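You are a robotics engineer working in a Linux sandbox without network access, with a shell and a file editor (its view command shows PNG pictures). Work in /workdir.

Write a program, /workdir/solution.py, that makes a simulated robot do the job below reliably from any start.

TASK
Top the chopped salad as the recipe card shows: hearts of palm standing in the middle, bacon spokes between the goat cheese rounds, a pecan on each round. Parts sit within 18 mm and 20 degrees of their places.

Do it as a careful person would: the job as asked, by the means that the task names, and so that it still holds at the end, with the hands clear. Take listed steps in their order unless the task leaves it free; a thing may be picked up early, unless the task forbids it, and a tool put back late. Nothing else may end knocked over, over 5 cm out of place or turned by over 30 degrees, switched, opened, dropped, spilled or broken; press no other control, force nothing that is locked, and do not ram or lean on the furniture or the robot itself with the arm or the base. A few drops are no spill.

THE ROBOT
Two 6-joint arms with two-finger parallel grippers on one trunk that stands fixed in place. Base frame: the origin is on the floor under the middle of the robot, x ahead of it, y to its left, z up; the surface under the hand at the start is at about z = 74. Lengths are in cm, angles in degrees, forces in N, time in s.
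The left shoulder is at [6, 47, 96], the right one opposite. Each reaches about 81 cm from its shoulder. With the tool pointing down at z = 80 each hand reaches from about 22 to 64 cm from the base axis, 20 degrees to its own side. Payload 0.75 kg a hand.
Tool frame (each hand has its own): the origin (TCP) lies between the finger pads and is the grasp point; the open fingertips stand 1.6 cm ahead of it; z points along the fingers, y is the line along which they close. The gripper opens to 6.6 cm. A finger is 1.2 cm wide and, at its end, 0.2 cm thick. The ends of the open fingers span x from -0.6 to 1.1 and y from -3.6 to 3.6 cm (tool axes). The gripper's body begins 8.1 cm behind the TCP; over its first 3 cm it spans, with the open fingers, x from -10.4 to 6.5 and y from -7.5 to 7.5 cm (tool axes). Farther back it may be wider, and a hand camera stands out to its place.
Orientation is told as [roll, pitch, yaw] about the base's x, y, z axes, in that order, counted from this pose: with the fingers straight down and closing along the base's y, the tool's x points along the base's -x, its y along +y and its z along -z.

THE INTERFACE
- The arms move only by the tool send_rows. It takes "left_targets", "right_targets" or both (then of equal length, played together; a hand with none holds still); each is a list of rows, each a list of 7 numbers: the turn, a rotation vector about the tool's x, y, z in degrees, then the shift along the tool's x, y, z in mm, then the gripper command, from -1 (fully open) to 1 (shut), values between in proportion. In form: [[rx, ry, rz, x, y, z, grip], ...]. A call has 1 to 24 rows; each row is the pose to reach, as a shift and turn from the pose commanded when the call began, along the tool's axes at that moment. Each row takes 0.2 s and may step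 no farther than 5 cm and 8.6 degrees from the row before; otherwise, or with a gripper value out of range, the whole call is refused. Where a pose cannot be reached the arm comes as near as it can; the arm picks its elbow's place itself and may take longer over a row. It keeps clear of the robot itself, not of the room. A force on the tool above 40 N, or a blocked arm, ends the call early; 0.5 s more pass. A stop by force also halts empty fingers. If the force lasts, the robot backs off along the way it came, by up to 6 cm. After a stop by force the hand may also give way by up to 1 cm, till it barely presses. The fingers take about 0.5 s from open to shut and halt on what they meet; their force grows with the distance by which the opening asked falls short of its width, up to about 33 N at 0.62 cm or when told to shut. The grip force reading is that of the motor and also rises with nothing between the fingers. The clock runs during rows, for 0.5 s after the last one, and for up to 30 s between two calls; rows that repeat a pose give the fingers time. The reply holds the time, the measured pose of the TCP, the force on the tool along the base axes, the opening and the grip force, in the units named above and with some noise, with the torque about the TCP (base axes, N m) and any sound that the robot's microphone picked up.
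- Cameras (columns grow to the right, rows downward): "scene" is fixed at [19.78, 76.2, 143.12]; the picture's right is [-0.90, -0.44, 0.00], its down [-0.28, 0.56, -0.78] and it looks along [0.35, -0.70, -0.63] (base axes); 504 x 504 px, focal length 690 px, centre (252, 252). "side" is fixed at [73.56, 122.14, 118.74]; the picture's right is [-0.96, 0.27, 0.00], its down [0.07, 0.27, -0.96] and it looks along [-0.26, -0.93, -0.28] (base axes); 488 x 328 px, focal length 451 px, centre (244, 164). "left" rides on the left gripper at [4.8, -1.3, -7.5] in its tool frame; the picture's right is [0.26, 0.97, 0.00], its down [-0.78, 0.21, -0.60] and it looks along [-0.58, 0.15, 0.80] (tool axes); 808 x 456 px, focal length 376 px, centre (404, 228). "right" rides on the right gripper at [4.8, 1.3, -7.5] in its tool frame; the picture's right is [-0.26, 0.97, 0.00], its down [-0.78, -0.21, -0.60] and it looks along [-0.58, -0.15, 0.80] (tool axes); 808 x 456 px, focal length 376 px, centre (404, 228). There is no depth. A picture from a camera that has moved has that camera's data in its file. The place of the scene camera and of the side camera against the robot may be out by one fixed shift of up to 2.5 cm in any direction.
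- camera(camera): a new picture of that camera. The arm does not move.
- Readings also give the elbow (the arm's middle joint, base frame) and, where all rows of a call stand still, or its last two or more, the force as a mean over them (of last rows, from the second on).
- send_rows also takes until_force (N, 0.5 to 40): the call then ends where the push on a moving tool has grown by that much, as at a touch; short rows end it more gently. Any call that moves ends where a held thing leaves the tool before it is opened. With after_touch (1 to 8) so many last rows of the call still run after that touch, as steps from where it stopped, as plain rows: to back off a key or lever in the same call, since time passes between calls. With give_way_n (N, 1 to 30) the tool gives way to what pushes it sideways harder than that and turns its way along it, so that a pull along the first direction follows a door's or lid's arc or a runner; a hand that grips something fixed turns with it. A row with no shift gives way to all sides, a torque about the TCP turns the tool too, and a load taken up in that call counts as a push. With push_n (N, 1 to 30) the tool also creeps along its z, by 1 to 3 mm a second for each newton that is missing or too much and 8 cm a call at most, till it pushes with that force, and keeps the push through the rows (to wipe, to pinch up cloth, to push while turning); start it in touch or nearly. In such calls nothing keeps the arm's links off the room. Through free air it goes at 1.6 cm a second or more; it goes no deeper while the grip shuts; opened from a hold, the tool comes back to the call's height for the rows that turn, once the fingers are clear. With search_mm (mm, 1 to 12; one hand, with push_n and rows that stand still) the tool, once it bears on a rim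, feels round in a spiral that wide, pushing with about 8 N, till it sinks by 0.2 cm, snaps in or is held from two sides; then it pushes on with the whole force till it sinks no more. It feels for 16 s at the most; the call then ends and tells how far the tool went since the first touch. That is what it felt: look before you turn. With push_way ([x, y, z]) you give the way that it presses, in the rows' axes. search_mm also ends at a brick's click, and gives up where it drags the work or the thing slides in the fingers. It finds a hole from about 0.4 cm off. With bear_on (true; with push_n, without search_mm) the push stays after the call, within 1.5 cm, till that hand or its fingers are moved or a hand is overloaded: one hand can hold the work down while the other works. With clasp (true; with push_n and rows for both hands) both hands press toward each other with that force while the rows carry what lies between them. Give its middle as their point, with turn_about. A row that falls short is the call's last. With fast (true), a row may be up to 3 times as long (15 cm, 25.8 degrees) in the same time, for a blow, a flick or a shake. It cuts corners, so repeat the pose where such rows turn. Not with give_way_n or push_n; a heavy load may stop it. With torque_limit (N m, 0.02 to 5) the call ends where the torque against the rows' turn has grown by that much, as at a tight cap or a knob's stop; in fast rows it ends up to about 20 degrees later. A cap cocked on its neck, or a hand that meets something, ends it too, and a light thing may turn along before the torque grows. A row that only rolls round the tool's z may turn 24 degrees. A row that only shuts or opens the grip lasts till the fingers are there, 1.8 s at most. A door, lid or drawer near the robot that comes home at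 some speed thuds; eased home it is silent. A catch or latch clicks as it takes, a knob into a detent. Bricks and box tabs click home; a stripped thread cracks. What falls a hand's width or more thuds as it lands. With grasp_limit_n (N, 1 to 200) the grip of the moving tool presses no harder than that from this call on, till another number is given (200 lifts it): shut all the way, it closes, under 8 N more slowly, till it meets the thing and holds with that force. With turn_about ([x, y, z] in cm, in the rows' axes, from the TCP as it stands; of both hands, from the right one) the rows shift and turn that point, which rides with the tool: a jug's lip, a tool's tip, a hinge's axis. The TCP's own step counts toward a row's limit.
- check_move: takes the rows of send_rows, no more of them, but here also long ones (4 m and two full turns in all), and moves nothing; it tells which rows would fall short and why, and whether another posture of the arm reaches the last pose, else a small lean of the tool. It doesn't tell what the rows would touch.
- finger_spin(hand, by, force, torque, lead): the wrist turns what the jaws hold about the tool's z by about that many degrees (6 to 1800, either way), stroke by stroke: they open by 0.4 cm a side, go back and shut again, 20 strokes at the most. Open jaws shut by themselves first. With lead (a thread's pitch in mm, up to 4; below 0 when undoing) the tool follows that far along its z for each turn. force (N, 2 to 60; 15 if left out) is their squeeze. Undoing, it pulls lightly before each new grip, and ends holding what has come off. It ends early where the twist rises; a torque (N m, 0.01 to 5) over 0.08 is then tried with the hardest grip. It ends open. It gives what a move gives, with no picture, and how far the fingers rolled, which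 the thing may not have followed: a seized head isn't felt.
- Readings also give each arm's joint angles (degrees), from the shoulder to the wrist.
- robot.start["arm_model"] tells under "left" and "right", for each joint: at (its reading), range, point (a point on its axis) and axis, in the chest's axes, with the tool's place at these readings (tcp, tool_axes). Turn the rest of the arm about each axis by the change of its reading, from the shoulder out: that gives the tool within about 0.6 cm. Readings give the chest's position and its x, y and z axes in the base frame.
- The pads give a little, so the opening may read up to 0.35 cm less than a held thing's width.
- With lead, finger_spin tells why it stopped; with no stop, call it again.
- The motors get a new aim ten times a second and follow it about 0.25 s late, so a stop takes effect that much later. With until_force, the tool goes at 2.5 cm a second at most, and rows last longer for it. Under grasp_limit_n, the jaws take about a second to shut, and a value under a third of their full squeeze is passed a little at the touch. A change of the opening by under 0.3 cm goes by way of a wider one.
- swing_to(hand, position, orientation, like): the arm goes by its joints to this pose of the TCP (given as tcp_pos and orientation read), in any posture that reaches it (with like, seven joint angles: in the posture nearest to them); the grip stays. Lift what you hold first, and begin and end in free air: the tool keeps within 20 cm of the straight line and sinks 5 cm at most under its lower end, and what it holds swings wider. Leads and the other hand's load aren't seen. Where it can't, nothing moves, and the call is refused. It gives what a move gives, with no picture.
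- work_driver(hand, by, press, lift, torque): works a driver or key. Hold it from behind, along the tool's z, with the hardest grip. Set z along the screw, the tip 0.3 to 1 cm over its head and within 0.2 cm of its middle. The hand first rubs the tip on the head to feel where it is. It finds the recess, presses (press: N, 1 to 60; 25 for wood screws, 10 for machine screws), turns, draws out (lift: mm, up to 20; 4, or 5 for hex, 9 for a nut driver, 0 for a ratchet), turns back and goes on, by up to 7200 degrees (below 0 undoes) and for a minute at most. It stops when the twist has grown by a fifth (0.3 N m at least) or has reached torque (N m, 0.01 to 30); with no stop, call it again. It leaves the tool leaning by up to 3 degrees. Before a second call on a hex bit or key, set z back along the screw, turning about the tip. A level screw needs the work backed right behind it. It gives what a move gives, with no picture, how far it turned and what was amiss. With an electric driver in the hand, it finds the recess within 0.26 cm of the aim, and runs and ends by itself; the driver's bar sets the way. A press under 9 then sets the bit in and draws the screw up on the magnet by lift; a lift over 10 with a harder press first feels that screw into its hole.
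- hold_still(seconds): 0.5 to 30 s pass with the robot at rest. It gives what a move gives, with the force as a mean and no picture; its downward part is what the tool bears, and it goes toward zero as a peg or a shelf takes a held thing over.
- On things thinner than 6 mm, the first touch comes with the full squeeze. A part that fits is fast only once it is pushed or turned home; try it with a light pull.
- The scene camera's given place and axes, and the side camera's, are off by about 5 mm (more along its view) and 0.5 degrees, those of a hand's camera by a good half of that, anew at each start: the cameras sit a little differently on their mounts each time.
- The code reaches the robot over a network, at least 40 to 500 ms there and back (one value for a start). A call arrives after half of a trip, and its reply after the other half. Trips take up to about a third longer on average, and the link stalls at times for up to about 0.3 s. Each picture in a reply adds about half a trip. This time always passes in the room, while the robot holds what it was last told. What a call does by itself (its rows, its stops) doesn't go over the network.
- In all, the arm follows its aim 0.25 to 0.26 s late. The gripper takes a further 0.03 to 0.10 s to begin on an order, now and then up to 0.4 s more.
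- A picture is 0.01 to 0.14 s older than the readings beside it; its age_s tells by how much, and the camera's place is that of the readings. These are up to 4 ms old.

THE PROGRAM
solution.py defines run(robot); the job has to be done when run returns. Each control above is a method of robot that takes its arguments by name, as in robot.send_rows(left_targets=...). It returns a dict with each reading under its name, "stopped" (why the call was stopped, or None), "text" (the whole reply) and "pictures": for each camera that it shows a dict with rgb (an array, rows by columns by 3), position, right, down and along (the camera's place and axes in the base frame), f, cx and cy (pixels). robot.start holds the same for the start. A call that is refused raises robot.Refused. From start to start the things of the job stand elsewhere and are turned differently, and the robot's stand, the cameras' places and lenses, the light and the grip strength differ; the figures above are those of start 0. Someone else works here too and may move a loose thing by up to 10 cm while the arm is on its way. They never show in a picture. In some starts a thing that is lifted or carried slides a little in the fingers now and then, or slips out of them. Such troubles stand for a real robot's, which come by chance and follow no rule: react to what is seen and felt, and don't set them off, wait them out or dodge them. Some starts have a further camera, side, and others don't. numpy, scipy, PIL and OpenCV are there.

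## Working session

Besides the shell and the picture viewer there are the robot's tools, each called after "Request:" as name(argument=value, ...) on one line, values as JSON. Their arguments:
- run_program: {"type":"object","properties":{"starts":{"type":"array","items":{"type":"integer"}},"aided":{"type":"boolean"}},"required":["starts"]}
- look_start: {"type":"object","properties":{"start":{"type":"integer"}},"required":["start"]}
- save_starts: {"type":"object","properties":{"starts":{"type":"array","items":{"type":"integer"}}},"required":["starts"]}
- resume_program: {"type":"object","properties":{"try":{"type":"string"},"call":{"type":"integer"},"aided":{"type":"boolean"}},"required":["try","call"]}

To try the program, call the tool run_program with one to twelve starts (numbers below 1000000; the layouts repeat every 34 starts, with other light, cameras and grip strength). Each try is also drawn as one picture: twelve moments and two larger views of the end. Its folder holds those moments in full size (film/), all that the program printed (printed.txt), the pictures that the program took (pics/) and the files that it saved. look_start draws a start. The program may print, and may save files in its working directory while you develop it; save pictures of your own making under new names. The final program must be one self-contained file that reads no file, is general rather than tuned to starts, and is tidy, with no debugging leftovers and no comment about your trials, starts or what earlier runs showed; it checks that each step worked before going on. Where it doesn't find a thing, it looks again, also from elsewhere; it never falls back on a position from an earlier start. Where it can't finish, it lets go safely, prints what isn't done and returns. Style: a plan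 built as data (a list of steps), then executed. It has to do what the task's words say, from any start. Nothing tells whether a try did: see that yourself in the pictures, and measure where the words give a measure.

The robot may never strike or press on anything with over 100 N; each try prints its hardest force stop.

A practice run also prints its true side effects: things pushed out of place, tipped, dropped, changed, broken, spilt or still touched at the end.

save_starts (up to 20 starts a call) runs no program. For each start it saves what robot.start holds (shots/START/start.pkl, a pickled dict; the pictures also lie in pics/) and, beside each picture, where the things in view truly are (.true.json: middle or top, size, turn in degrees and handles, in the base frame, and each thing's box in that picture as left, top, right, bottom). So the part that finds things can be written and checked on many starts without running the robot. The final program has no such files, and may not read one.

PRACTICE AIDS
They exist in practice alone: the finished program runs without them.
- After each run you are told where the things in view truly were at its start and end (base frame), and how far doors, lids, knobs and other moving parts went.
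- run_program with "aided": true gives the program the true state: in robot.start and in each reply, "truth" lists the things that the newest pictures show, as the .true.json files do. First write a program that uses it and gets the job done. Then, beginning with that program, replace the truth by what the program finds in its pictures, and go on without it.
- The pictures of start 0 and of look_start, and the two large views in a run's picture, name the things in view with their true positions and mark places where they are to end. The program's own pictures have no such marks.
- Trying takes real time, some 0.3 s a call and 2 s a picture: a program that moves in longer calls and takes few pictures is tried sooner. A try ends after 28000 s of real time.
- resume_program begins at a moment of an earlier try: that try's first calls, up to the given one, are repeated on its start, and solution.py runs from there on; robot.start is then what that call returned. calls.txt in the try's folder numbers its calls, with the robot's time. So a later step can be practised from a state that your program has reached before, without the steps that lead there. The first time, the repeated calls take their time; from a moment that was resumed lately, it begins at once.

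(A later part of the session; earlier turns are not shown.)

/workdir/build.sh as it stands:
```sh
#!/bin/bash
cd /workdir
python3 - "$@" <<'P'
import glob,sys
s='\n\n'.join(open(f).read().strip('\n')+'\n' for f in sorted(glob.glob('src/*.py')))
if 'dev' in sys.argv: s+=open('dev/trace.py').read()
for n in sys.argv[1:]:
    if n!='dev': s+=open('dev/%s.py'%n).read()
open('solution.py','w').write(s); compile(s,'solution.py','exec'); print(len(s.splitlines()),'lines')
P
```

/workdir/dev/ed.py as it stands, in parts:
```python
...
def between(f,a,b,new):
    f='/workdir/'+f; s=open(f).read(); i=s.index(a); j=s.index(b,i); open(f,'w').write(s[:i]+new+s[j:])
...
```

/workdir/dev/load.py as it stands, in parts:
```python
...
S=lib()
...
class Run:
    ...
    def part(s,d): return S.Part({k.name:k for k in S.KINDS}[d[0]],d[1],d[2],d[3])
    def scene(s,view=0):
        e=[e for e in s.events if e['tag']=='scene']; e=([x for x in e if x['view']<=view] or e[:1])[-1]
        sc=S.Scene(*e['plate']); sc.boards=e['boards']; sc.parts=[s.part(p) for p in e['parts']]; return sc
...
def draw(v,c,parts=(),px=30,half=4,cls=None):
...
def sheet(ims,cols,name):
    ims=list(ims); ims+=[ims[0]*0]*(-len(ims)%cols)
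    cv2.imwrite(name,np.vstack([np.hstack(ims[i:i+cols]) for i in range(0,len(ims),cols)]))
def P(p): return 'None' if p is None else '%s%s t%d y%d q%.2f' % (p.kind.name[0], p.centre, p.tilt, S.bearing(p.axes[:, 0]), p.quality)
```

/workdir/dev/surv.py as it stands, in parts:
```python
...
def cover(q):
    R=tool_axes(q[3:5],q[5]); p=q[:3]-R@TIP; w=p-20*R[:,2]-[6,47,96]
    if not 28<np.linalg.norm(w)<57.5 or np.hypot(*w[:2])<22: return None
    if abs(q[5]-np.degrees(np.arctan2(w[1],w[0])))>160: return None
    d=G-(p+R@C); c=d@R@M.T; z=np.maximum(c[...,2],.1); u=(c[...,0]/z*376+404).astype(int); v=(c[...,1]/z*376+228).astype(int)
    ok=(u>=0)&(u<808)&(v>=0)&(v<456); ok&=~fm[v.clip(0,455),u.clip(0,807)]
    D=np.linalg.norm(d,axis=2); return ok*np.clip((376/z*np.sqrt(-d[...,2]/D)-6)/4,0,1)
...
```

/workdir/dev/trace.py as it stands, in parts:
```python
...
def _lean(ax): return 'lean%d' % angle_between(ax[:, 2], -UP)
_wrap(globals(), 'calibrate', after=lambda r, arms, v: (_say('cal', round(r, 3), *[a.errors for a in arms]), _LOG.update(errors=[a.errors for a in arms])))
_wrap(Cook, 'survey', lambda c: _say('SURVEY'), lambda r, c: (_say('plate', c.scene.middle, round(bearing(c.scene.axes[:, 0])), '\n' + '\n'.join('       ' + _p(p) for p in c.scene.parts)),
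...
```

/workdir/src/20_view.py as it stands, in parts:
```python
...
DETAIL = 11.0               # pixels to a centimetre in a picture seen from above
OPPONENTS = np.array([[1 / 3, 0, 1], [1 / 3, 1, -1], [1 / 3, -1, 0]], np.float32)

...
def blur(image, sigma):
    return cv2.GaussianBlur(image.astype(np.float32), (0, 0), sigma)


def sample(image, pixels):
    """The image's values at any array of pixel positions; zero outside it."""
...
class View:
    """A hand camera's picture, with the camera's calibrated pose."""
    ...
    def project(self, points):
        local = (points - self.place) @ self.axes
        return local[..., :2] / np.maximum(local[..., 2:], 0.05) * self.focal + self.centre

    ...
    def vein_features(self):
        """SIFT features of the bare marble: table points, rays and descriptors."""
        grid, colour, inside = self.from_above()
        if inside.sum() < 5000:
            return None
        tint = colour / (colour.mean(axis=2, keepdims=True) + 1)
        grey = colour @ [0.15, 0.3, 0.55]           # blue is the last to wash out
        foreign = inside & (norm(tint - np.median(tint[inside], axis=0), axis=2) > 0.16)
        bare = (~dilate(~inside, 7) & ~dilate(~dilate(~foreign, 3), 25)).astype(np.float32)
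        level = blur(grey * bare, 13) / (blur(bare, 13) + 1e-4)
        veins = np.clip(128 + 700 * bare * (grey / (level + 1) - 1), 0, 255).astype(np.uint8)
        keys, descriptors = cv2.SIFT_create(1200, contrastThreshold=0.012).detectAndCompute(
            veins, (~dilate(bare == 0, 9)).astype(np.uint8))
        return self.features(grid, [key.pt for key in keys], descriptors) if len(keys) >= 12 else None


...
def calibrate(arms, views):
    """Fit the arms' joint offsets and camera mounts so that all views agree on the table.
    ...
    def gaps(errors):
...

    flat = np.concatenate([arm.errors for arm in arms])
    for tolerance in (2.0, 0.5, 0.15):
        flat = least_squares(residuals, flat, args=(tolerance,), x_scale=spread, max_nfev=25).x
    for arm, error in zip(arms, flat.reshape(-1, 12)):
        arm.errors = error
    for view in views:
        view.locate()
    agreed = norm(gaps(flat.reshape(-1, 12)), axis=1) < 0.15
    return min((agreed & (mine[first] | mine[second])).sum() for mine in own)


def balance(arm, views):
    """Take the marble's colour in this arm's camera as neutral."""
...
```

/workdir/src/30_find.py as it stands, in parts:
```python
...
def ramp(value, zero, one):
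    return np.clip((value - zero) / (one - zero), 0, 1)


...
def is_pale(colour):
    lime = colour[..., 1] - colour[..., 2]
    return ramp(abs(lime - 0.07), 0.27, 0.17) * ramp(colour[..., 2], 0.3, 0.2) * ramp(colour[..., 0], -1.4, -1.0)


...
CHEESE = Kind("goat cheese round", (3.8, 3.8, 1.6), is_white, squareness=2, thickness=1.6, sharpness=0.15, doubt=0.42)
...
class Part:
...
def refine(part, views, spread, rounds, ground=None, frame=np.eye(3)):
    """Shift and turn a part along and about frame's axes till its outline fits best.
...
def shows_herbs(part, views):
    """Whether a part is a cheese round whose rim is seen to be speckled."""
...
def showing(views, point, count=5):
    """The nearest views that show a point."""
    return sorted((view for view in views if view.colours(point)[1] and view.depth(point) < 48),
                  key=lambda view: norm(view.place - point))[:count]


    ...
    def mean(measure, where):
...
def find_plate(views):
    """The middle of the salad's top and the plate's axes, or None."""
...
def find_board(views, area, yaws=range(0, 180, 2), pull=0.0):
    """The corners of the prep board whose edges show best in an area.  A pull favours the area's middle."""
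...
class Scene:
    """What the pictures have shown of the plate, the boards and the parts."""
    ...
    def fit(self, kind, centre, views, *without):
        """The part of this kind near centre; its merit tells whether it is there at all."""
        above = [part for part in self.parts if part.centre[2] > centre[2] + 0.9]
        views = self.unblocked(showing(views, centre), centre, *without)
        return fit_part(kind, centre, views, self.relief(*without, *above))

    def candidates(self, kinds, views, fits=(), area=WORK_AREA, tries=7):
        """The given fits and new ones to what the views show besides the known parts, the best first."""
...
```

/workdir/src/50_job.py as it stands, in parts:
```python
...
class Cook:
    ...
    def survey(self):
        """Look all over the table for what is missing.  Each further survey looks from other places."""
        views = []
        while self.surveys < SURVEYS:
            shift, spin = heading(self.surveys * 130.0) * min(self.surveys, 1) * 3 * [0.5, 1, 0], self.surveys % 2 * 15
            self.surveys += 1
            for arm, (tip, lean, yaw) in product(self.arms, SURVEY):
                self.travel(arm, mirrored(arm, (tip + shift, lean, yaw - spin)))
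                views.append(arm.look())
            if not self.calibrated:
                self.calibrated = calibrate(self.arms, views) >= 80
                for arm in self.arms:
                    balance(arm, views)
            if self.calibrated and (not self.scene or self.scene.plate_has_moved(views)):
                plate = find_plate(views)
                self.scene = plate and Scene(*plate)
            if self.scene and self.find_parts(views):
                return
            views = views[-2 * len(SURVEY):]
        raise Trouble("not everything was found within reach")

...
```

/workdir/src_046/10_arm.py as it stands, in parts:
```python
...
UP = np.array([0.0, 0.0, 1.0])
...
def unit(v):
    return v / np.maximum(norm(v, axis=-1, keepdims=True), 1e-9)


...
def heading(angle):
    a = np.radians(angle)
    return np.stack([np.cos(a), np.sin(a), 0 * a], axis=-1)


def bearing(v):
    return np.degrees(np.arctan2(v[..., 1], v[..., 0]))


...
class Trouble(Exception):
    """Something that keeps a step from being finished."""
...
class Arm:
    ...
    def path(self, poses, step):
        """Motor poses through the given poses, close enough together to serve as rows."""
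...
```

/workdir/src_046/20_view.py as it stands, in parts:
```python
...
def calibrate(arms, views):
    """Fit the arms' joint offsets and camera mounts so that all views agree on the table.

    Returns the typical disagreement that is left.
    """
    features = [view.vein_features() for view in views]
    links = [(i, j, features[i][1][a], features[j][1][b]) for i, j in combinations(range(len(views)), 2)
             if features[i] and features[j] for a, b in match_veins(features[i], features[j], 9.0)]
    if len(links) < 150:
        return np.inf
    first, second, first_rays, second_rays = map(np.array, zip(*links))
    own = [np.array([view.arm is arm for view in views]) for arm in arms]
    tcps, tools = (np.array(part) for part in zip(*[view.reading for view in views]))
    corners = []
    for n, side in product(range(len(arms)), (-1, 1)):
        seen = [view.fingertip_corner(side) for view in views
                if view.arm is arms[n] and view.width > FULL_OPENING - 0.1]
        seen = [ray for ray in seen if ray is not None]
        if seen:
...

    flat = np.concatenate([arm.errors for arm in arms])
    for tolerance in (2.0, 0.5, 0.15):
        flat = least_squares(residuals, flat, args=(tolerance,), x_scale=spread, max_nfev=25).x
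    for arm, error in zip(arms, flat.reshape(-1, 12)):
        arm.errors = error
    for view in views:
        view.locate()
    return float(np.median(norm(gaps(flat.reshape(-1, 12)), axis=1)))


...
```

View /tmp/a.png

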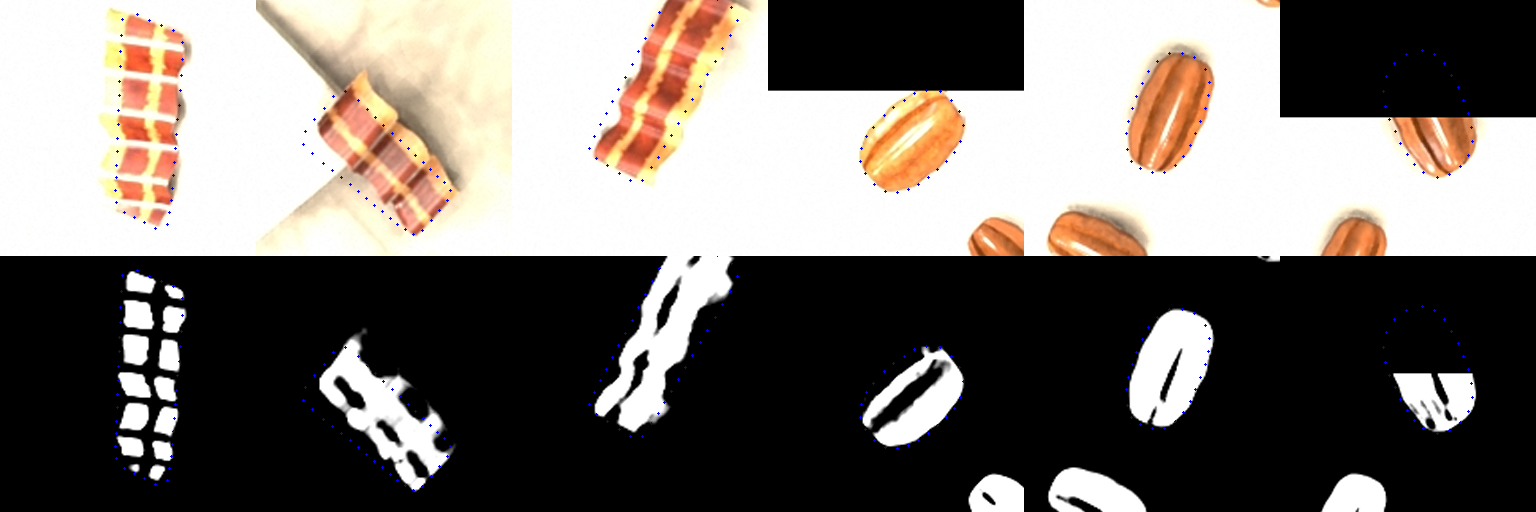

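```bash
cd /workdir; cat > dev/t9.py <<'E'
import sys,time; sys.path.insert(0,'dev')
from load import *
from numpy.linalg import norm
R=Run('039_start180'); arms=list(R.arms.values())
if 'noblob' in sys.argv: S.View.brown_features=lambda v:None
def colours(self, points):
    pixels = self.project(points)
    values = S.sample(self.masked, pixels)
    clear = values[..., 3] > 250
    if self.cover:
        clear &= (points[..., 2] > self.cover[0]) | (S.sample(self.cover[1], pixels) == 0)
    c=np.log(values[..., :3] + 10) @ S.OPPONENTS - self.arm.marble
    c[...,2]=np.where(values[...,0]>250,np.maximum(c[...,2],c[...,1]-0.15),c[...,2])
    return c, clear
for a in arms: a.errors=np.zeros(12); a.marble=np.array([5.2,0.11,0.07],np.float32)
plain=S.View.colours
S.View.colours=colours
R.cache.clear(); V=[R[i] for i in list(range(20))+list(range(35,55))]
print(S.calibrate(arms,V),[a.errors for a in arms])
for a in arms: S.balance(a,V)
T={tuple(t['centre']):t for v in V for t in v.truth if t['size'][0]<7}.values()
for f in (plain,colours):
    S.View.colours=f
    print([(p:=S.find_plate([v for v in V if v.arm is a])) and (p[0],S.bearing(p[1][:,0])) for a in arms])
    sc=S.Scene(*S.find_plate(V)); sc.boards=[S.find_board(V,a) for a in S.BOARD_AREAS]
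    for t in T:
        k={'h':S.PALM,'g':S.CHEESE,'b':S.BACON,'c':S.PECAN}[t['name'][0]]
        if k.round: continue
        c=np.array(t['centre'])+[-0.2,-1.8,0]
        p=sc.fit(k,c,V); print(t['centre'],t['yaw'],t['tilt'],P(p),p.centre-t['centre'])
E
(python3 dev/t9.py > /tmp/o1 2>&1 & python3 dev/t9.py noblob > /tmp/o2 2>&1; wait); cat /tmp/o1 /tmp/o2
```

```text
143 [array([-0.  ,  0.3 , -0.73, -4.3 , -0.49, -1.53, -0.11,  0.18,  0.  ,  0.3 ,  0.19,  0.02]), array([-0.  , -0.03,  0.07, -6.92,  1.85, -2.69, -0.06, -0.12,  0.07,  0.48,  0.34,  0.24])]
[(array([56.3, -5.3, 76.8]), np.float64(4.0)), (array([58.2, -6.5, 76.8]), np.float64(1.0))]
[34.5, -22.1, 74.5] 62.0 0 b[ 34.86 -23.69  74.98] t37 y-120 q0.81 [ 0.36 -1.59  0.48]
[58.5, -47.6, 75.3] -92.0 16 b[ 57.52 -50.19  75.13] t24 y-91 q0.90 [-0.98 -2.59 -0.17]
[67.0, -30.3, 74.5] 96.0 0 b[ 66.71 -33.    75.16] t89 y94 q0.66 [-0.29 -2.7   0.66]
[44.0, -29.3, 75.5] 12.0 0 p[ 43.86 -31.24  75.38] t0 y8 q0.71 [-0.14 -1.94 -0.12]
[45.2, -34.3, 75.5] -70.0 0 p[ 44.68 -36.07  75.27] t0 y116 q0.57 [-0.52 -1.77 -0.23]
[46.4, -39.4, 75.5] 164.0 0 p[ 45.91 -41.47  75.54] t41 y-20 q0.77 [-0.49 -2.07  0.04]
[(array([56.3, -5.3, 76.8]), np.float64(4.0)), (array([58.2, -6.5, 76.8]), np.float64(1.0))]
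[34.5, -22.1, 74.5] 62.0 0 b[ 34.8  -23.53  74.59] t0 y61 q0.66 [ 0.3  -1.43  0.09]
[58.5, -47.6, 75.3] -92.0 16 b[ 57.52 -50.18  75.12] t24 y-90 q0.87 [-0.98 -2.58 -0.18]
[67.0, -30.3, 74.5] 96.0 0 b[ 66.99 -33.12  74.35] t0 y91 q0.62 [-0.01 -2.82 -0.15]
[44.0, -29.3, 75.5] 12.0 0 p[ 43.87 -31.22  75.42] t0 y9 q0.72 [-0.13 -1.92 -0.08]
[45.2, -34.3, 75.5] -70.0 0 p[ 44.98 -35.93  75.37] t0 y93 q0.65 [-0.22 -1.63 -0.13]
[46.4, -39.4, 75.5] 164.0 0 p[ 45.97 -41.39  74.86] t0 y-22 q0.72 [-0.43 -1.99 -0.64]
90 [array([ 0.  ,  0.3 , -0.73, -4.3 , -0.49, -1.53, -0.11,  0.18,  0.  ,  0.3 ,  0.19,  0.02]), array([-0.  , -0.04, -0.  , -6.36,  2.41, -2.84, -0.04, -0.07,  0.06,  0.48,  0.35,  0.23])]
[(array([56.3, -5.3, 76.8]), np.float64(4.0)), (array([57.7, -6.4, 76.8]), np.float64(0.0))]
[34.5, -22.1, 74.5] 62.0 0 b[ 34.38 -23.62  74.88] t37 y-119 q0.79 [-0.12 -1.52  0.38]
[58.5, -47.6, 75.3] -92.0 16 b[ 57.13 -49.86  75.09] t24 y-90 q0.88 [-1.37 -2.26 -0.21]
[67.0, -30.3, 74.5] 96.0 0 b[ 66.18 -32.79  75.1 ] t89 y93 q0.65 [-0.82 -2.49  0.6 ]
[44.0, -29.3, 75.5] 12.0 0 p[ 43.35 -31.1   75.39] t40 y9 q0.79 [-0.65 -1.8  -0.11]
[45.2, -34.3, 75.5] -70.0 0 p[ 44.34 -36.05  74.92] t0 y110 q0.60 [-0.86 -1.75 -0.58]
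[46.4, -39.4, 75.5] 164.0 0 p[ 45.58 -41.15  74.9 ] t39 y163 q0.70 [-0.82 -1.75 -0.6 ]
[(array([56.3, -5.3, 76.8]), np.float64(4.0)), (array([57.7, -6.4, 76.8]), np.float64(2.0))]
[34.5, -22.1, 74.5] 62.0 0 b[ 34.51 -23.59  75.16] t43 y60 q0.74 [ 0.01 -1.49  0.66]
[58.5, -47.6, 75.3] -92.0 16 b[ 57.14 -49.89  75.03] t22 y-90 q0.86 [-1.36 -2.29 -0.27]
[67.0, -30.3, 74.5] 96.0 0 b[ 66.45 -32.88  74.35] t0 y91 q0.58 [-0.55 -2.58 -0.15]
[44.0, -29.3, 75.5] 12.0 0 p[ 43.37 -31.1   75.38] t39 y9 q0.79 [-0.63 -1.8  -0.12]
[45.2, -34.3, 75.5] -70.0 0 p[ 44.33 -36.07  74.91] t0 y109 q0.65 [-0.87 -1.77 -0.59]
[46.4, -39.4, 75.5] 164.0 0 p[ 45.64 -41.1   75.01] t0 y-14 q0.70 [-0.76 -1.7  -0.49]
```

```bash
cd /workdir; cp src/20_view.py dev/20_view_blobs.py.txt; cp src_046/20_view.py src/; cat > /tmp/e.py <<'E'
import sys; sys.path.insert(0,'dev'); from ed import *
sub(V,"""        level = blur(grey * bare, 13) / (blur(bare, 13) + 1e-4)
        veins = np.clip(128 + 700 * bare * (grey / (level + 1) - 1), 0, 255).astype(np.uint8)
""","""        shade = colour @ [0.15, 0.3, 0.55]          # blue is the last to wash out
        level = blur(shade * bare, 13) / (blur(bare, 13) + 1e-4)
        veins = np.clip(128 + 700 * bare * (shade / (level + 1) - 1), 0, 255).astype(np.uint8)
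""")
sub(V,"    Returns the typical disagreement that is left.\n","    Returns whether they do so on enough spots for each arm.\n")
sub(V,"    if len(links) < 150:\n        return np.inf\n","    if len(links) < ENOUGH_SPOTS:\n        return False\n")
sub(V,"OPPONENTS = np","ENOUGH_SPOTS = 180          # of the table, seen in two views each, to calibrate an arm\nOPPONENTS = np")
sub(V,"    return float(np.median(norm(gaps(flat.reshape(-1, 12)), axis=1)))\n","    agreed = norm(gaps(flat.reshape(-1, 12)), axis=1) < 0.15\n    return all((agreed & (mine[first] | mine[second])).sum() >= ENOUGH_SPOTS for mine in own)\n")
sub(J,"calibrate(self.arms, views) >= 80","calibrate(self.arms, views)")
sub(J,"""        raise Trouble("not everything was found within reach")""","""        raise Trouble("not everything was found within reach" if self.calibrated
                      else "a hand camera shows too little of the table to guide its arm")""")
E
python3 /tmp/e.py; diff src_046/20_view.py src/20_view.py | head -5; cat > dev/t10.py <<'E'
import sys,time; sys.path.insert(0,'dev')
from load import *
from numpy.linalg import norm
R=Run('046_start304'); sc=R.scene(); c=np.array([33.3,1.8,75.9])
rev=[e for e in R.events if e['tag']=='confirm'][-1]
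sc.parts=[p for p in map(R.part,rev['parts']) if not(p.kind is S.CHEESE and p.centre[1]>30)]
for e in R.events:
    if e['tag']=='study' and 'goat' in e['part'][0] and e['view']>70:
        p=R.part(e['prior']); V=[R[i] for i in range(e['view']-2,e['view']+1)]
        q=sc.fit(S.CHEESE,p.centre,V); print(P(R.part(e['part'])),'->',P(q))
        if e['view']==72: good=q
print([ (i,round(S.refine(good,[R[i]],[0.4,0.4,0.1,0,0,5],8).quality,2)) for i in (70,71,72,73,75,102,103,104,107)])
import re
cams=''.join(e['cam'][0] for e in R.d['views'])
for s in [m.start() for m in re.finditer('l{10}r{10}',cams)][1:3]:
    print([P(p) for p in sc.candidates([S.CHEESE],[R[i] for i in range(s,s+23)])[:4]])
E
python3 dev/t10.py
```

```text
6a7
> ENOUGH_SPOTS = 180          # of the table, seen in two views each, to calibrate an arm
133,134c134,136
<         level = blur(grey * bare, 13) / (blur(bare, 13) + 1e-4)
<         veins = np.clip(128 + 700 * bare * (grey / (level + 1) - 1), 0, 255).astype(np.uint8)
g[33.26  1.89 75.91] t89 y72 q0.26 -> g[33.26  1.89 75.91] t89 y72 q0.50
g[46.5   5.26 77.68] t89 y28 q0.22 -> g[46.5   5.26 77.68] t89 y28 q0.22
g[ 52.73 -16.99  77.64] t80 y2 q0.35 -> g[ 52.73 -16.99  77.64] t80 y2 q0.35
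g[33.22  1.84 74.88] t0 y-7 q0.29 -> g[33.24  1.83 75.95] t89 y72 q0.49
g[ 49.33 -16.74  77.65] t71 y-14 q0.28 -> g[ 49.33 -16.74  77.65] t71 y-14 q0.28
g[49.46 10.3  75.07] t0 y-6 q0.28 -> g[49.46 10.3  75.07] t0 y-6 q0.28
g[ 42.91 -12.59  77.15] t0 y-20 q0.27 -> g[ 42.91 -12.59  77.15] t0 y-20 q0.27
g[ 53.38 -17.71  76.48] t0 y-17 q0.25 -> g[ 53.38 -17.71  76.48] t0 y-17 q0.25
g[79.39  5.08 74.98] t0 y18 q0.33 -> g[78.29  5.42 76.12] t89 y26 q0.48
g[33.24  1.85 75.88] t89 y73 q0.26 -> g[33.24  1.85 75.88] t89 y73 q0.50
g[49.46 10.31 75.  ] t0 y-5 q0.28 -> g[49.46 10.31 75.  ] t0 y-5 q0.28
g[56.22 10.34 75.16] t0 y-14 q0.26 -> g[56.59 10.3  75.08] t0 y-16 q0.26
g[79.35  5.12 75.03] t0 y10 q0.36 -> g[79.01  5.54 75.99] t89 y136 q0.53
g[ 52.79 -17.02  77.57] t78 y175 q0.33 -> g[ 52.79 -17.02  77.57] t78 y175 q0.33
g[33.24  1.83 75.88] t89 y72 q0.27 -> g[33.24  1.83 75.88] t89 y72 q0.51
g[49.47 10.33 74.99] t0 y-14 q0.26 -> g[49.47 10.33 74.99] t0 y-14 q0.26
g[53.96 10.56 75.46] t0 y-9 q0.27 -> g[53.96 10.56 75.46] t0 y-9 q0.27
g[ 52.63 -16.09  77.56] t0 y-17 q0.26 -> g[ 52.48 -16.95  77.54] t80 y8 q0.34
g[33.25  1.82 75.87] t89 y73 q0.27 -> g[33.25  1.82 75.87] t89 y73 q0.51
g[41.97 -0.11 77.58] t89 y53 q0.23 -> g[41.97 -0.11 77.58] t89 y53 q0.23
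g[61.2  29.73 75.26] t0 y2 q0.24 -> g[61.2  29.73 75.26] t0 y2 q0.24
g[49.5  10.31 75.19] t0 y3 q0.28 -> g[49.5  10.31 75.19] t0 y3 q0.28
g[ 52.59 -16.09  77.56] t0 y-6 q0.26 -> g[ 52.59 -16.09  77.56] t0 y-6 q0.26
g[79.7   4.87 75.05] t0 y3 q0.35 -> g[78.45  5.25 76.13] t89 y48 q0.50
g[33.28  1.81 75.87] t89 y74 q0.27 -> g[33.28  1.81 75.87] t89 y74 q0.51
g[61.21 29.82 75.25] t0 y-12 q0.23 -> g[61.21 29.82 75.25] t0 y-12 q0.23
g[50.84 10.56 75.02] t0 y-10 q0.28 -> g[50.84 10.56 75.02] t0 y-10 q0.28
[(70, np.float64(0.39)), (71, np.float64(0.38)), (72, np.float64(0.42)), (73, np.float64(0.42)), (75, np.float64(0.46)), (102, np.float64(0.39)), (103, np.float64(0.36)), (104, np.float64(0.42)), (107, np.float64(0.44))]
['g[55.75 24.4  75.84] t0 y-26 q0.85', 'g[56.64 14.42 75.85] t0 y-25 q0.70', 'g[56.48 42.83 74.71] t0 y-31 q0.52', 'g[60.27 28.02 75.8 ] t89 y86 q0.47']
['g[33.17  1.85 75.87] t89 y71 q0.58', 'g[ 51.64 -16.33  77.36] t76 y-6 q0.38', 'g[ 47.56 -16.6   76.89] t0 y-7 q0.32', 'g[50.24 10.44 74.4 ] t0 y-27 q0.29']
```

```bash
cd /workdir; cat > dev/t11.py <<'E'
import sys,time; sys.path.insert(0,'dev')
from load import *
from numpy.linalg import norm
from sol import heading,UP,unit,ramp,is_pale,CHEESE
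R=Run('046_start304'); sc=R.scene()
rev=[e for e in R.events if e['tag']=='confirm'][-1]
sc.parts=[p for p in map(R.part,rev['parts']) if not(p.kind is S.CHEESE and p.centre[1]>30)]
def cues(part,views):
    out=[]
    outward=heading(np.arange(0,360,4.0))@part.axes.T; off=np.linspace(-0.3,0.3,5)[:,None]
    for v in views:
        toward=unit(v.place-part.centre); r=[]
        for pts,fac in ((part.centre+outward[:,None]*1.9+off*part.axes[:,2],outward@toward>0.5),(part.centre+outward[:,None]*(1.2+off)+0.8*np.sign(toward@part.axes[:,2])*part.axes[:,2],abs(toward@part.axes[:,2])>0.3)):
            colours,clear=v.colours(pts); light,facing=colours[...,0],clear.all(axis=1)&fac
            rough=np.minimum(abs(np.diff(light[:,1:-1],2,axis=0)),abs(np.diff(light[1:-1],2,axis=1)))
            s=(ramp(rough,0.02,0.06)*is_pale(colours[1:-1,1:-1]))[facing[1:-1]]
            r.append('%.2f(%.1f)'%(s.mean(),np.median(light[facing])) if len(s) else '-')
        out.append('/'.join(r))
    return out
ims=[]
for e in R.events:
    if e['tag']=='study' and 'goat' in e['part'][0] and e['view']>70 and (e['part'][1][0]>75 or e['part'][1][0]<35 and e['view']<130):
        p=R.part(e['prior']); V=[R[i] for i in range(e['view']-2,e['view']+1)]
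        q=sc.fit(S.CHEESE,p.centre,V); print(P(q),cues(q,V))
        if q.centre[0]>75: ims+=[draw(v,q.centre,[q],px=26,half=5) for v in V]
V=R.survey; q=sc.fit(CHEESE,np.array([60.27,28.02,75.8]),V); V=S.showing(V,q.centre); print(P(q),cues(q,V)); ims+=[draw(v,q.centre,[q],px=26,half=5) for v in V[:3]]
sheet(ims,6,'/tmp/a.png')
E
python3 dev/t11.py
```

```text
g[33.26  1.89 75.91] t89 y72 q0.50 ['0.62(-0.2)/-', '0.54(0.1)/0.00(-0.2)', '0.58(-0.1)/0.02(-0.6)']
g[33.24  1.83 75.95] t89 y72 q0.49 ['0.58(-0.2)/-', '0.55(0.0)/0.01(-0.2)', '0.57(-0.0)/0.00(-0.5)']
g[78.29  5.42 76.12] t89 y26 q0.48 ['0.45(-0.3)/-', '0.51(-0.6)/0.48(-0.5)', '0.40(-0.6)/0.58(-0.4)']
g[79.01  5.54 75.99] t89 y136 q0.53 ['0.56(-0.3)/0.43(-0.5)', '0.56(-0.4)/-', '0.59(-0.6)/-']
g[78.45  5.25 76.13] t89 y48 q0.50 ['0.57(-0.4)/0.33(-0.4)', '0.66(-0.6)/0.48(-0.5)', '0.43(-0.5)/0.53(-0.4)']
g[60.12 28.83 76.3 ] t89 y91 q0.28 ['0.01(-0.1)/-', '0.01(-0.2)/-', '0.00(-0.1)/0.01(-0.2)', '0.00(-0.0)/-', '0.03(-0.0)/0.00(-0.1)']
```

View /tmp/a.png

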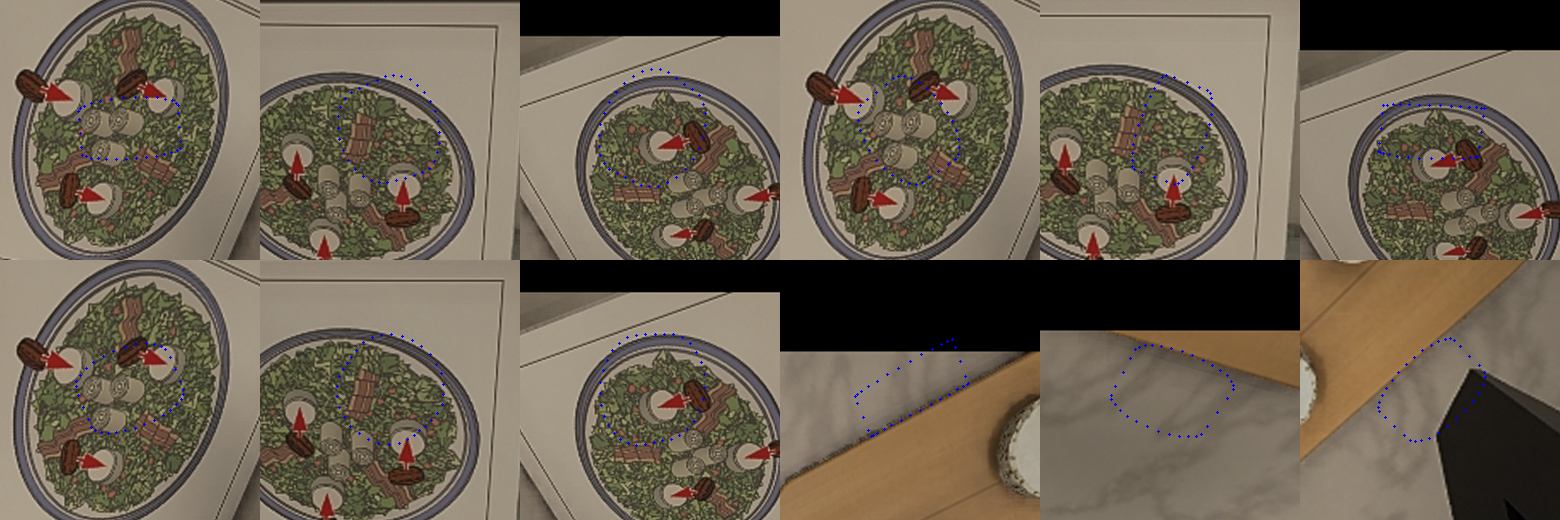

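```bash
cd /workdir; cat > /tmp/e.py <<'E'
import sys; sys.path.insert(0,'dev'); from ed import *
between(F,"def shows_herbs","def fat_side",'''def shows_herbs(part, views):
    """Whether a part is a cheese round that is seen to have a speckled rim and plain faces."""
    def specks(band, normals):
        for view in views:
            colours, clear = view.colours(part.centre + band @ part.axes.T)
            light, facing = colours[..., 0], normals @ (unit(view.place - part.centre) @ part.axes) > 0.4
            rough = np.minimum(abs(np.diff(light[:, 1:-1], 2, axis=0)), abs(np.diff(light[1:-1], 2, axis=1)))
            yield from (ramp(rough, 0.02, 0.06) * is_pale(colours[1:-1, 1:-1]))[(facing & clear.all(axis=1))[1:-1]]

    if part.kind is not CHEESE:
        return False
    outward, across = heading(np.arange(0, 360, 4.0)), np.linspace(-0.3, 0.3, 5)[:, None]
    rim = list(specks(outward[:, None] * CHEESE.half + across * UP, outward))
    faces = [row for side in (UP, -UP) for row in specks(outward[:, None] * (1.2 + across) + side * CHEESE.half, side)]
    return min(len(rim), len(faces)) > 15 and np.mean(rim) - 2 * np.mean(faces) > 0.3


''')
E
python3 /tmp/e.py; python3 dev/t10.py | grep -E "q0.[4-9]|^\[|g\[7"; sed -i "s/_say('cal', round(r, 3)/_say('cal', r/" dev/trace.py; awk 'length>120' src/*.py; ./build.sh dev; cat dev/edge.py; cat src/40_plan.py
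```

```text
g[33.22  1.84 74.88] t0 y-7 q0.29 -> g[33.24  1.83 75.95] t89 y72 q0.49
g[79.39  5.08 74.98] t0 y18 q0.33 -> g[79.39  5.08 74.98] t0 y18 q0.33
g[79.35  5.12 75.03] t0 y10 q0.36 -> g[79.35  5.12 75.03] t0 y10 q0.36
g[79.7   4.87 75.05] t0 y3 q0.35 -> g[79.7   4.87 75.05] t0 y3 q0.35
[(70, np.float64(0.39)), (71, np.float64(0.38)), (72, np.float64(0.42)), (73, np.float64(0.42)), (75, np.float64(0.46)), (102, np.float64(0.39)), (103, np.float64(0.36)), (104, np.float64(0.42)), (107, np.float64(0.44))]
['g[55.75 24.4  75.84] t0 y-26 q0.85', 'g[56.64 14.42 75.85] t0 y-25 q0.70', 'g[56.48 42.83 74.71] t0 y-31 q0.52', 'g[60.27 28.02 75.8 ] t89 y86 q0.47']
['g[33.17  1.85 75.87] t89 y71 q0.58', 'g[ 51.64 -16.33  77.36] t76 y-6 q0.38', 'g[ 47.56 -16.6   76.89] t0 y-7 q0.32', 'g[50.24 10.44 74.4 ] t0 y-27 q0.29']
1667 lines


# ==== development harness: stand the bacon on its edge first
PLAN = PLAN[1:2]
_survey0 = Cook.survey
def _edge(c):
    _survey0(c)
    if _ST.get('snug'): return
    _ST['snug'] = True; arm = c.arms[1]
    rng = np.random.default_rng(int(abs(c.scene.middle[0]) * 1000))
    pitch = np.array([-45., 45, -45, 45]); axes = tool_axes(np.array([90, 90, 270, 270]), pitch)
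    holds = Holds(axes[:, :, 2] * [0.55, 0.55, 0], axes, np.full(4, 6.15))
    for _ in range(6):
        todo = [p for p in c.scene.of(BACON) if p.tilt < 45]
        if not todo: break
        best = None
        for part in todo:
            relief = clearances(c.scene, part); pk = hand_poses(arm, part, holds, relief, True).costs
            for spot in resting_spots(c.scene, part)[::2]:
                for yaw, s in product(rng.uniform(0, 360, 5), (90, -90)):
                    goal = Part(BACON, spot + UP * 1.05, turn(UP * yaw) @ turn([s, 0, 0]))
                    t = pk + hand_poses(arm, goal, holds, relief, False).costs
                    if best is None or t.min() < best.cost: best = Carry(t.min(), arm, part, holds[np.argmin(t)], goal)
        if not np.isfinite(best.cost): break
        c.bring(best); _say('SNUG tilts', [int(p.tilt) for p in c.scene.of(BACON)])
    for a in c.arms: a.setbacks.clear()
    _say('SNUG done')
Cook.survey = _edge
# ---------------------------------------------------------------- planning picks and places

PLINTH, PLINTH_TOP = 19.0, 85.0         # the robot's stand ends at this x and z
CARD_FOOT, CARD_SLOPE = 70.0, 0.4       # the recipe card leans back from beyond this x
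HAND_OVER = np.array([33.0, 0.0, 0.0])  # both hands reach here with ease
HOP = 2.5                               # the cost of setting a part down on its way
FAR, DEAR, STROKE = 67.0, 15.0, 4.5     # beyond this reach and cost, a flat part is first drawn this much nearer
HOVER = np.array([2.0, 0.0, -6.5])      # from this near a part, in tool axes, the camera has the last look at it
FLIP = turn([0, 180, 0])

# Points on a finger (y counts outward from its pad) and on the gripper's body, from the fingertips.
FINGER_POINTS = np.array([[x, y, -back] for back in (0, 0.6, 1.3, 2.2, 3.4, 5, 7)
                          for x in (-0.55 - 0.16 * back, 0.5 + 0.3 * back) for y in (0, 0.2 + 0.36 * back)])
BODY_POINTS = np.array([[-2.3 + 8.5 * x, 7.5 * y, -9.2]
                        for x, y in product(np.linspace(-1, 1, 8), repeat=2) if 1 in (abs(x), abs(y))]
                       + [[-11.5, 0, -13], [-10.5, 2.5, -16], [-10.5, -2.5, -16]])


@dataclass
class Holds:
    """Ways to hold a part: the fingertips' place and the tool's axes in its frame, and its width there."""
    tips: np.ndarray
    axes: np.ndarray
    widths: np.ndarray

    def __getitem__(self, index):
        return Holds(self.tips[[index]], self.axes[[index]], self.widths[[index]])


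@dataclass
class Poses:
    """For each hold, the best pose of the hand, its opening and what it costs."""
    costs: np.ndarray
    tips: np.ndarray
    axes: np.ndarray
    openings: np.ndarray


def holds_of(kind, perched):
    """A pecan may also be held by its ends, but not on a round, which the fingers would take along."""
    yaws = {BACON: (0, 180), PECAN: (0,) if perched else (0, 90)}.get(kind, (0,))
    pitches = np.arange(-90, 90, 7.5) if kind is PALM else np.arange(-45, 46, 7.5)
    yaw, pitch = np.array(list(product(yaws, pitches))).T
    axes = tool_axes(yaw, pitch)
    if kind is PALM:
        tips = 0.7 * axes[:, :, 2]
    else:       # the fingertips' lower corner lies under the part's middle, just clear of the floor
        depth = kind.half[2] - 0.15 - 0.5 * abs(np.sin(np.radians(pitch)))
        tips = axes[:, :, 2] * [0.55, 0.55, 0] - UP * depth[:, None]
    return Holds(tips, axes, np.where(yaw == 90, kind.size[0], kind.size[1]))


def symmetries(kind):
    if kind.round:
        spins = turn(UP * np.arange(0, 360, 15.0)[:, None])
        return np.concatenate([spins, spins @ FLIP]) if kind is PALM else spins
    return turn(UP * np.array([[0], [180]] if kind is PECAN else [[0]]))


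def liberties(kind, picking):
    """Turns (roll, pitch, yaw) by which the hand may miss a hold, the gaps beside the part, and their costs."""
    def steps(size, count):
        return size * np.arange(-count, count + 1)

    if picking:     # the closing fingers turn a long part into line with them
        turns = np.array(list(product(steps(8, 2), [0], steps(11, {BACON: 4, PECAN: 2}.get(kind, 0)))))
        costs = ((turns / [9, 1, 18 if kind is BACON else 13]) ** 2).sum(axis=1)
    else:           # a part that is let go of aslant settles on its base
        turns = np.array(list(product(steps(7, 5), steps(7, 3), steps(5, 0 if kind.round else 1))))
        turns = turns[norm(turns / [36 if kind is BACON else 26, 26, 26], axis=1) < 1]
        costs = ((turns / ([10, 10, 1] if kind is PALM else [15, 15, 7])) ** 2).sum(axis=1)
    return np.tile(turns, (2, 1)), np.repeat([0.9, 0.45], len(turns)), np.r_[costs, costs + 1.2]


def hand_poses(arm, part, holds, relief, picking):
    """The best hand pose for each hold, to pick a part up or to let go of it where it is to lie."""
    kind, count = part.kind, len(holds.widths)
    turns, gaps, costs = liberties(kind, picking)
    level = turn(UP * (bearing(holds.axes[:, :, 1]) - 90)[:, None])
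    misses = turn(turns @ level.transpose(0, 2, 1))
    alike = part.axes @ symmetries(kind)
    frames = (alike[None, :, None] @ misses[:, None]).reshape(count, -1, 3, 3)
    axes = frames @ holds.axes[:, None]
    tips = part.centre + apply(frames, holds.tips[:, None])
    askew = np.radians(abs(turns[:, 2])) * picking
    openings = np.tile(holds.widths[:, None] / np.cos(askew) + 1.6 * np.tan(askew) + 2 * gaps, len(alike))
    endwise = holds.widths[:, None] > kind.size[1] + 0.5        # held by its ends, a part does not come into line
    costs = np.tile(costs + endwise * (0.6 + 20 * askew), len(alike)) + 3 * np.maximum(openings - FULL_OPENING, 0)

    lean, slack = angle_between(axes[..., 2], -UP), np.full(axes.shape[:2], -1.0)
    slack[lean < 56] = arm.slack(tips[lean < 56], axes[lean < 56])
    costs = costs + 0.5 * (lean / 40) ** 2 + 0.7 * ramp(slack, 2.5, 0) + ramp(slack, 1, 0)
    costs += 0.02 * unlikeness(axes, arm.aimed[1])
    for tip, failed in arm.setbacks:
        costs += 1.5 * np.exp(-(norm(tips - tip, axis=2) / 4) ** 2 - unlikeness(axes, failed) / 0.15)
    costs = np.where(slack > 0, costs, np.inf)
    rows, short = np.arange(count)[:, None], np.argsort(costs, axis=1)[:, :150]
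    costs, tips, axes, frames = (values[rows, short] for values in (costs, tips, axes, frames))
    openings = openings[rows, short].clip(0, FULL_OPENING)

    finger = FINGER_POINTS + openings[..., None, None] * [0, 0.5, 0]
    closed = FINGER_POINTS[:4] + np.broadcast_to(holds.widths[:, None], costs.shape)[..., None, None] * [0, 0.5, 0]
    body = np.broadcast_to(BODY_POINTS, (*costs.shape, *BODY_POINTS.shape))
    points = np.concatenate([finger, finger * [1, -1, 1], closed, closed * [1, -1, 1], body], axis=2)
    points = tips[..., None, :] + points @ axes.swapaxes(2, 3)
    rise, safe_rise = (np.maximum((ground.at(points) + 0.12 - points[..., 2]).max(axis=2), 0) for ground in relief)
    if picking:
        limit, daring = 0.55 * kind.half[2] + 0.2, 2.5
    else:
        limit, daring, hull = 1.3, 1.0, part.centre + kind.hull[::2] @ frames.swapaxes(2, 3)
        rise = np.maximum(rise, (relief[0].at(hull) + 0.1 - hull[..., 2]).max(axis=2))
    toward_card = (points[..., 0] - CARD_SLOPE * (points[..., 2] - TABLE)).max(axis=2) - CARD_FOOT
    fits = (rise < daring * limit) & (toward_card < max(part.centre[0] + 3.5 - CARD_FOOT, 2.5))
    for swept in [points, points + apply(axes, HOVER)[..., None, :]][:1 + picking]:
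        fits &= (swept[..., 0] > PLINTH - 6 * (swept[..., 2] > PLINTH_TOP)).all(axis=2)
    costs = costs + 2.5 * (rise / limit) ** 2 + np.clip(safe_rise - rise, 0, 1.5) + 0.2 * np.maximum(toward_card, 0)
    costs = np.where(fits, costs, np.inf)
    best = rows[:, 0], np.argmin(costs, axis=1)
    return Poses(costs[best], tips[best] + UP * np.minimum(rise[best], limit)[:, None], axes[best], openings[best])


def hovering(part, axes):
    """The pose for the last look at a part, with the fingers well over the things around it."""
    offset = axes @ HOVER
    return part.centre + np.r_[offset[:2], max(offset[2], 5.0)], axes


def clearances(scene, *without):
    """The relief with the least margin that the hand needs, and with a comfortable one."""
    relief = scene.relief(*without)
    return relief.widened(0.2), relief.widened(0.8)


def resting_spots(scene, part):
    """Free level places for setting a part down: near the hand-over point and near to each arm."""
    relief, grid = scene.relief(part), flat_grid((42, 0), (17, 38), 1.0, 0.0).reshape(-1, 3)
    around = relief.at(grid[:, None] + np.concatenate([heading(np.arange(0, 360, 20.0)) * r for r in (0, 1.5, 3, 4.6)]))
    free, spots = np.ptp(around, axis=1) < 0.05, []
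    free &= around[:, 0] < BOARD_TOP + 0.05
    for wish in HAND_OVER + [[0, 0, 0], [0, 9, 0], [0, -9, 0], [7, 26, 0], [7, -26, 0]]:
        if free.any():
            nearest = np.argmin(np.where(free, norm(grid - wish, axis=1), np.inf))
            spots.append(grid[nearest] + UP * around[nearest, 0])
            free &= norm(grid - grid[nearest], axis=1) > 5
    return spots


def stances(kind, lying_too):
    """The ways in which a part can be set down."""
    if not kind.round:
        return [turn(UP * yaw) for yaw in range(0, 360 if kind is BACON else 180, 30)]
    return [np.eye(3)] + [turn(UP * yaw) @ turn([90, 0, 0]) for yaw in range(0, 180, 45) if lying_too and kind is PALM]


@dataclass
class Carry:
    """One pick and place."""
    cost: float
    arm: Arm
    part: Part
    hold: Holds
    goal: Part
    grasp: tuple = None     # the hand's pose at the pick, once that is settled


def plan_carry(arms, scene, parts, goal):
    """The first carry of the cheapest way to bring one of the parts to the goal, or None."""
    kind, holds = goal.kind, holds_of(goal.kind, any(map(scene.perched, parts)))
    reliefs = {part: clearances(scene, part) for part in parts}

    def costs(part, relief, picking):
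        return np.array([hand_poses(arm, part, holds, relief, picking).costs for arm in arms])

    def carry(part, target, table, extra):
        arm, hold = np.unravel_index(np.argmin(table), table.shape)
        cost = table.min() + extra + 0.01 * norm(part.centre - target.centre)
        return Carry(cost, arms[arm], part, holds[hold], target)

    picks = {part: costs(part, reliefs[part], True) for part in parts}
    places = {part: costs(goal, reliefs[part], False) for part in parts}
    options = [carry(part, goal, picks[part] + places[part], 0) for part in parts]
    if min(option.cost for option in options) > HOP + 0.5:
        part = min(parts, key=lambda part: picks[part].min() + min(places[part].min(), 9))
        for spot, axes in product(resting_spots(scene, part), stances(kind, part.tilt > 45)):
            rest = Part(kind, spot + UP * kind.depth(axes), axes)
            onward = (costs(rest, reliefs[part], True) + places[part]).min()
            if rest.tilt > 45:
                onward = min(onward, 3 * HOP + 0.1 * norm((spot - HAND_OVER)[:2]))
            promising = picks[part].min() + onward + HOP < min(option.cost for option in options)
            if promising and (norm(rest.centre - part.centre) > 1 or norm(rest.axes - part.axes) > 0.3):
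                options.append(carry(part, rest, picks[part] + costs(rest, reliefs[part], False), onward + HOP))
    best = min(options, key=lambda option: option.cost)
    return best if np.isfinite(best.cost) else None


@dataclass
class Drag:
    """A stroke of the fingertips that draws a part over the table."""
    arm: Arm
    part: Part
    start: tuple
    opening: float
    stroke: np.ndarray


def awkward(arms, scene, part):
    """Whether a part keeps escaping the fingers, or is a strip that stands on edge or is hemmed in at its side."""
    misses = sum(norm(tip - part.centre) < 3 for arm in arms for tip, _ in arm.setbacks)
    across = flat_grid((0, 0), (0.6, part.kind.half[1] + 0.4 * (1 + misses)), 0.2, 0.0)
    beside = scene.relief(part).at(part.centre + across @ turn(UP * bearing(part.axes[:, 0])).T)
    return misses > 2 or part.kind is BACON and (part.tilt > 45 or beside.max() > part.centre[2] + 0.25)


def plan_drag(arms, scene, part):
    """The stroke that draws a flat part out of an awkward spot or in from the edge of an arm's reach, or None."""
    if part.kind.round or scene.on_plate(part):
        return None
    arm = min(arms, key=lambda arm: norm(part.centre - arm.shoulder))
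    reach, relief = (part.centre - arm.shoulder) * [1, 1, 0], scene.relief(part).widened(0.4)
    out, options = unit(reach), []

    def free(strokes):
        """The strokes that end against nothing, those first that end on level ground."""
        strokes = [stroke for stroke in strokes if relief.at(part.hull + stroke).max() < part.centre[2]]
        return sorted(strokes, key=lambda stroke: np.ptp(relief.at(part.hull + stroke)) > 0.3)

    if awkward(arms, scene, part):      # press the fingertips on its middle
        strokes = STROKE * heading(bearing(part.axes[:, 0]) + np.array([90, -90, 45, -45, 135, -135, 0, 180]))
        options += product(free(strokes[norm(reach + strokes, axis=1) < FAR]), [0], range(0, 50, 6), [0.6])
    if norm(reach) > FAR:               # hook them behind its far edge
        strokes = np.outer([-STROKE, -STROKE / 2], out)
        options += product(free(strokes), np.arange(2.2, -0.3, -0.4), (41, 45, 49, 53, 37), [part.kind.size[1]])
    for stroke, beyond, lean, opening in options:
        tip, axes = part.centre + beyond * out, leaning_axes(lean * out[:2], bearing(out))
        way = tip + stroke * np.linspace(0, 1, 3)[:, None]
        body = way[:, None] + BODY_POINTS @ axes.T
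        if arm.slack(way, axes).min() > 0 and (body[..., 2] > relief.at(body) + 0.2).all():
            return Drag(arm, part, (tip, axes), opening, stroke)
    return None
```

Request:
resume_program(try="046_start304", call=331, aided=true)

```text
start 304: the program ran to its end; ended at 686 s after 0 calls; force stops 0; side effects: none; picture: runs/047_start304/film.png
truly, at the start (base frame, cm): salad plate middle [52.9, -5.0, 75.4], turned -90.0 degrees; heart of palm piece middle [53.6, 30.7, 76.3], turned 85.0 degrees; heart of palm piece middle [35.9, 24.4, 75.3], turned 76.0 degrees; heart of palm piece middle [34.6, 18.5, 75.3], turned -42.0 degrees; bacon strip middle [57.1, -23.2, 75.5], turned 15.0 degrees; bacon strip middle [63.0, -53.1, 74.5], turned 78.0 degrees; bacon strip middle [61.0, -39.5, 75.1], turned -162.0 degrees; goat cheese round middle [56.7, 42.4, 74.8], turned 22.0 degrees; goat cheese round middle [55.9, 24.1, 75.8], turned 33.0 degrees; goat cheese round middle [56.7, 14.1, 75.8], turned -59.0 degrees; candied pecan middle [35.4, -12.2, 74.5], turned -18.0 degrees; candied pecan middle [44.6, -32.7, 75.5], turned -1.0 degrees; candied pecan middle [45.1, -39.9, 75.5], turned 7.0 degrees; white prep board middle [49.3, -32.4, 74.5], turned -86.0 degrees; maple prep board middle [51.0, 23.5, 74.5], turned -90.0 degrees
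truly, at the end (base frame, cm): salad plate middle [52.9, -5.0, 75.4], turned -90.0 degrees; heart of palm piece middle [51.5, -6.9, 78.1], turned -12.0 degrees; heart of palm piece middle [51.9, -3.1, 78.1], turned 0.0 degrees; heart of palm piece middle [54.8, -5.0, 78.1], turned 32.0 degrees; bacon strip middle [56.2, 0.6, 77.3], turned 59.0 degrees; bacon strip middle [46.1, -5.4, 77.3], turned 180.0 degrees; bacon strip middle [56.4, -11.0, 77.3], turned -63.0 degrees; goat cheese round middle [33.3, 1.8, 75.9], turned 73.0 degrees; goat cheese round middle [59.5, -4.9, 77.6], turned -74.0 degrees; goat cheese round middle [49.6, 0.9, 77.6], turned -94.0 degrees; candied pecan middle [35.4, -12.2, 74.5], turned -18.0 degrees; candied pecan middle [44.8, -32.5, 75.5], turned -2.0 degrees; candied pecan middle [45.1, -39.7, 75.5], turned 6.0 degrees; maple prep board middle [51.0, 23.5, 74.5], turned -90.0 degrees; white prep board middle [49.4, -32.3, 74.5], turned -87.0 degrees
Traceback (most recent call last):
  File "solution.py", line 1664, in run
    try: _run(_Rec(robot))
         ~~~~^^^^^^^^^^^^^
  File "solution.py", line 1586, in run
    cook = Cook(robot)
  File "solution.py", line 1251, in __init__
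    self.arms = [Arm(robot, side) for side in ("left", "right")]
                 ~~~^^^^^^^^^^^^^
  File "solution.py", line 118, in __init__
    picture = robot.start["pictures"][side]
              ~~~~~~~~~~~~~~~~~~~~~~~^^^^^^
KeyError: 'left'
```

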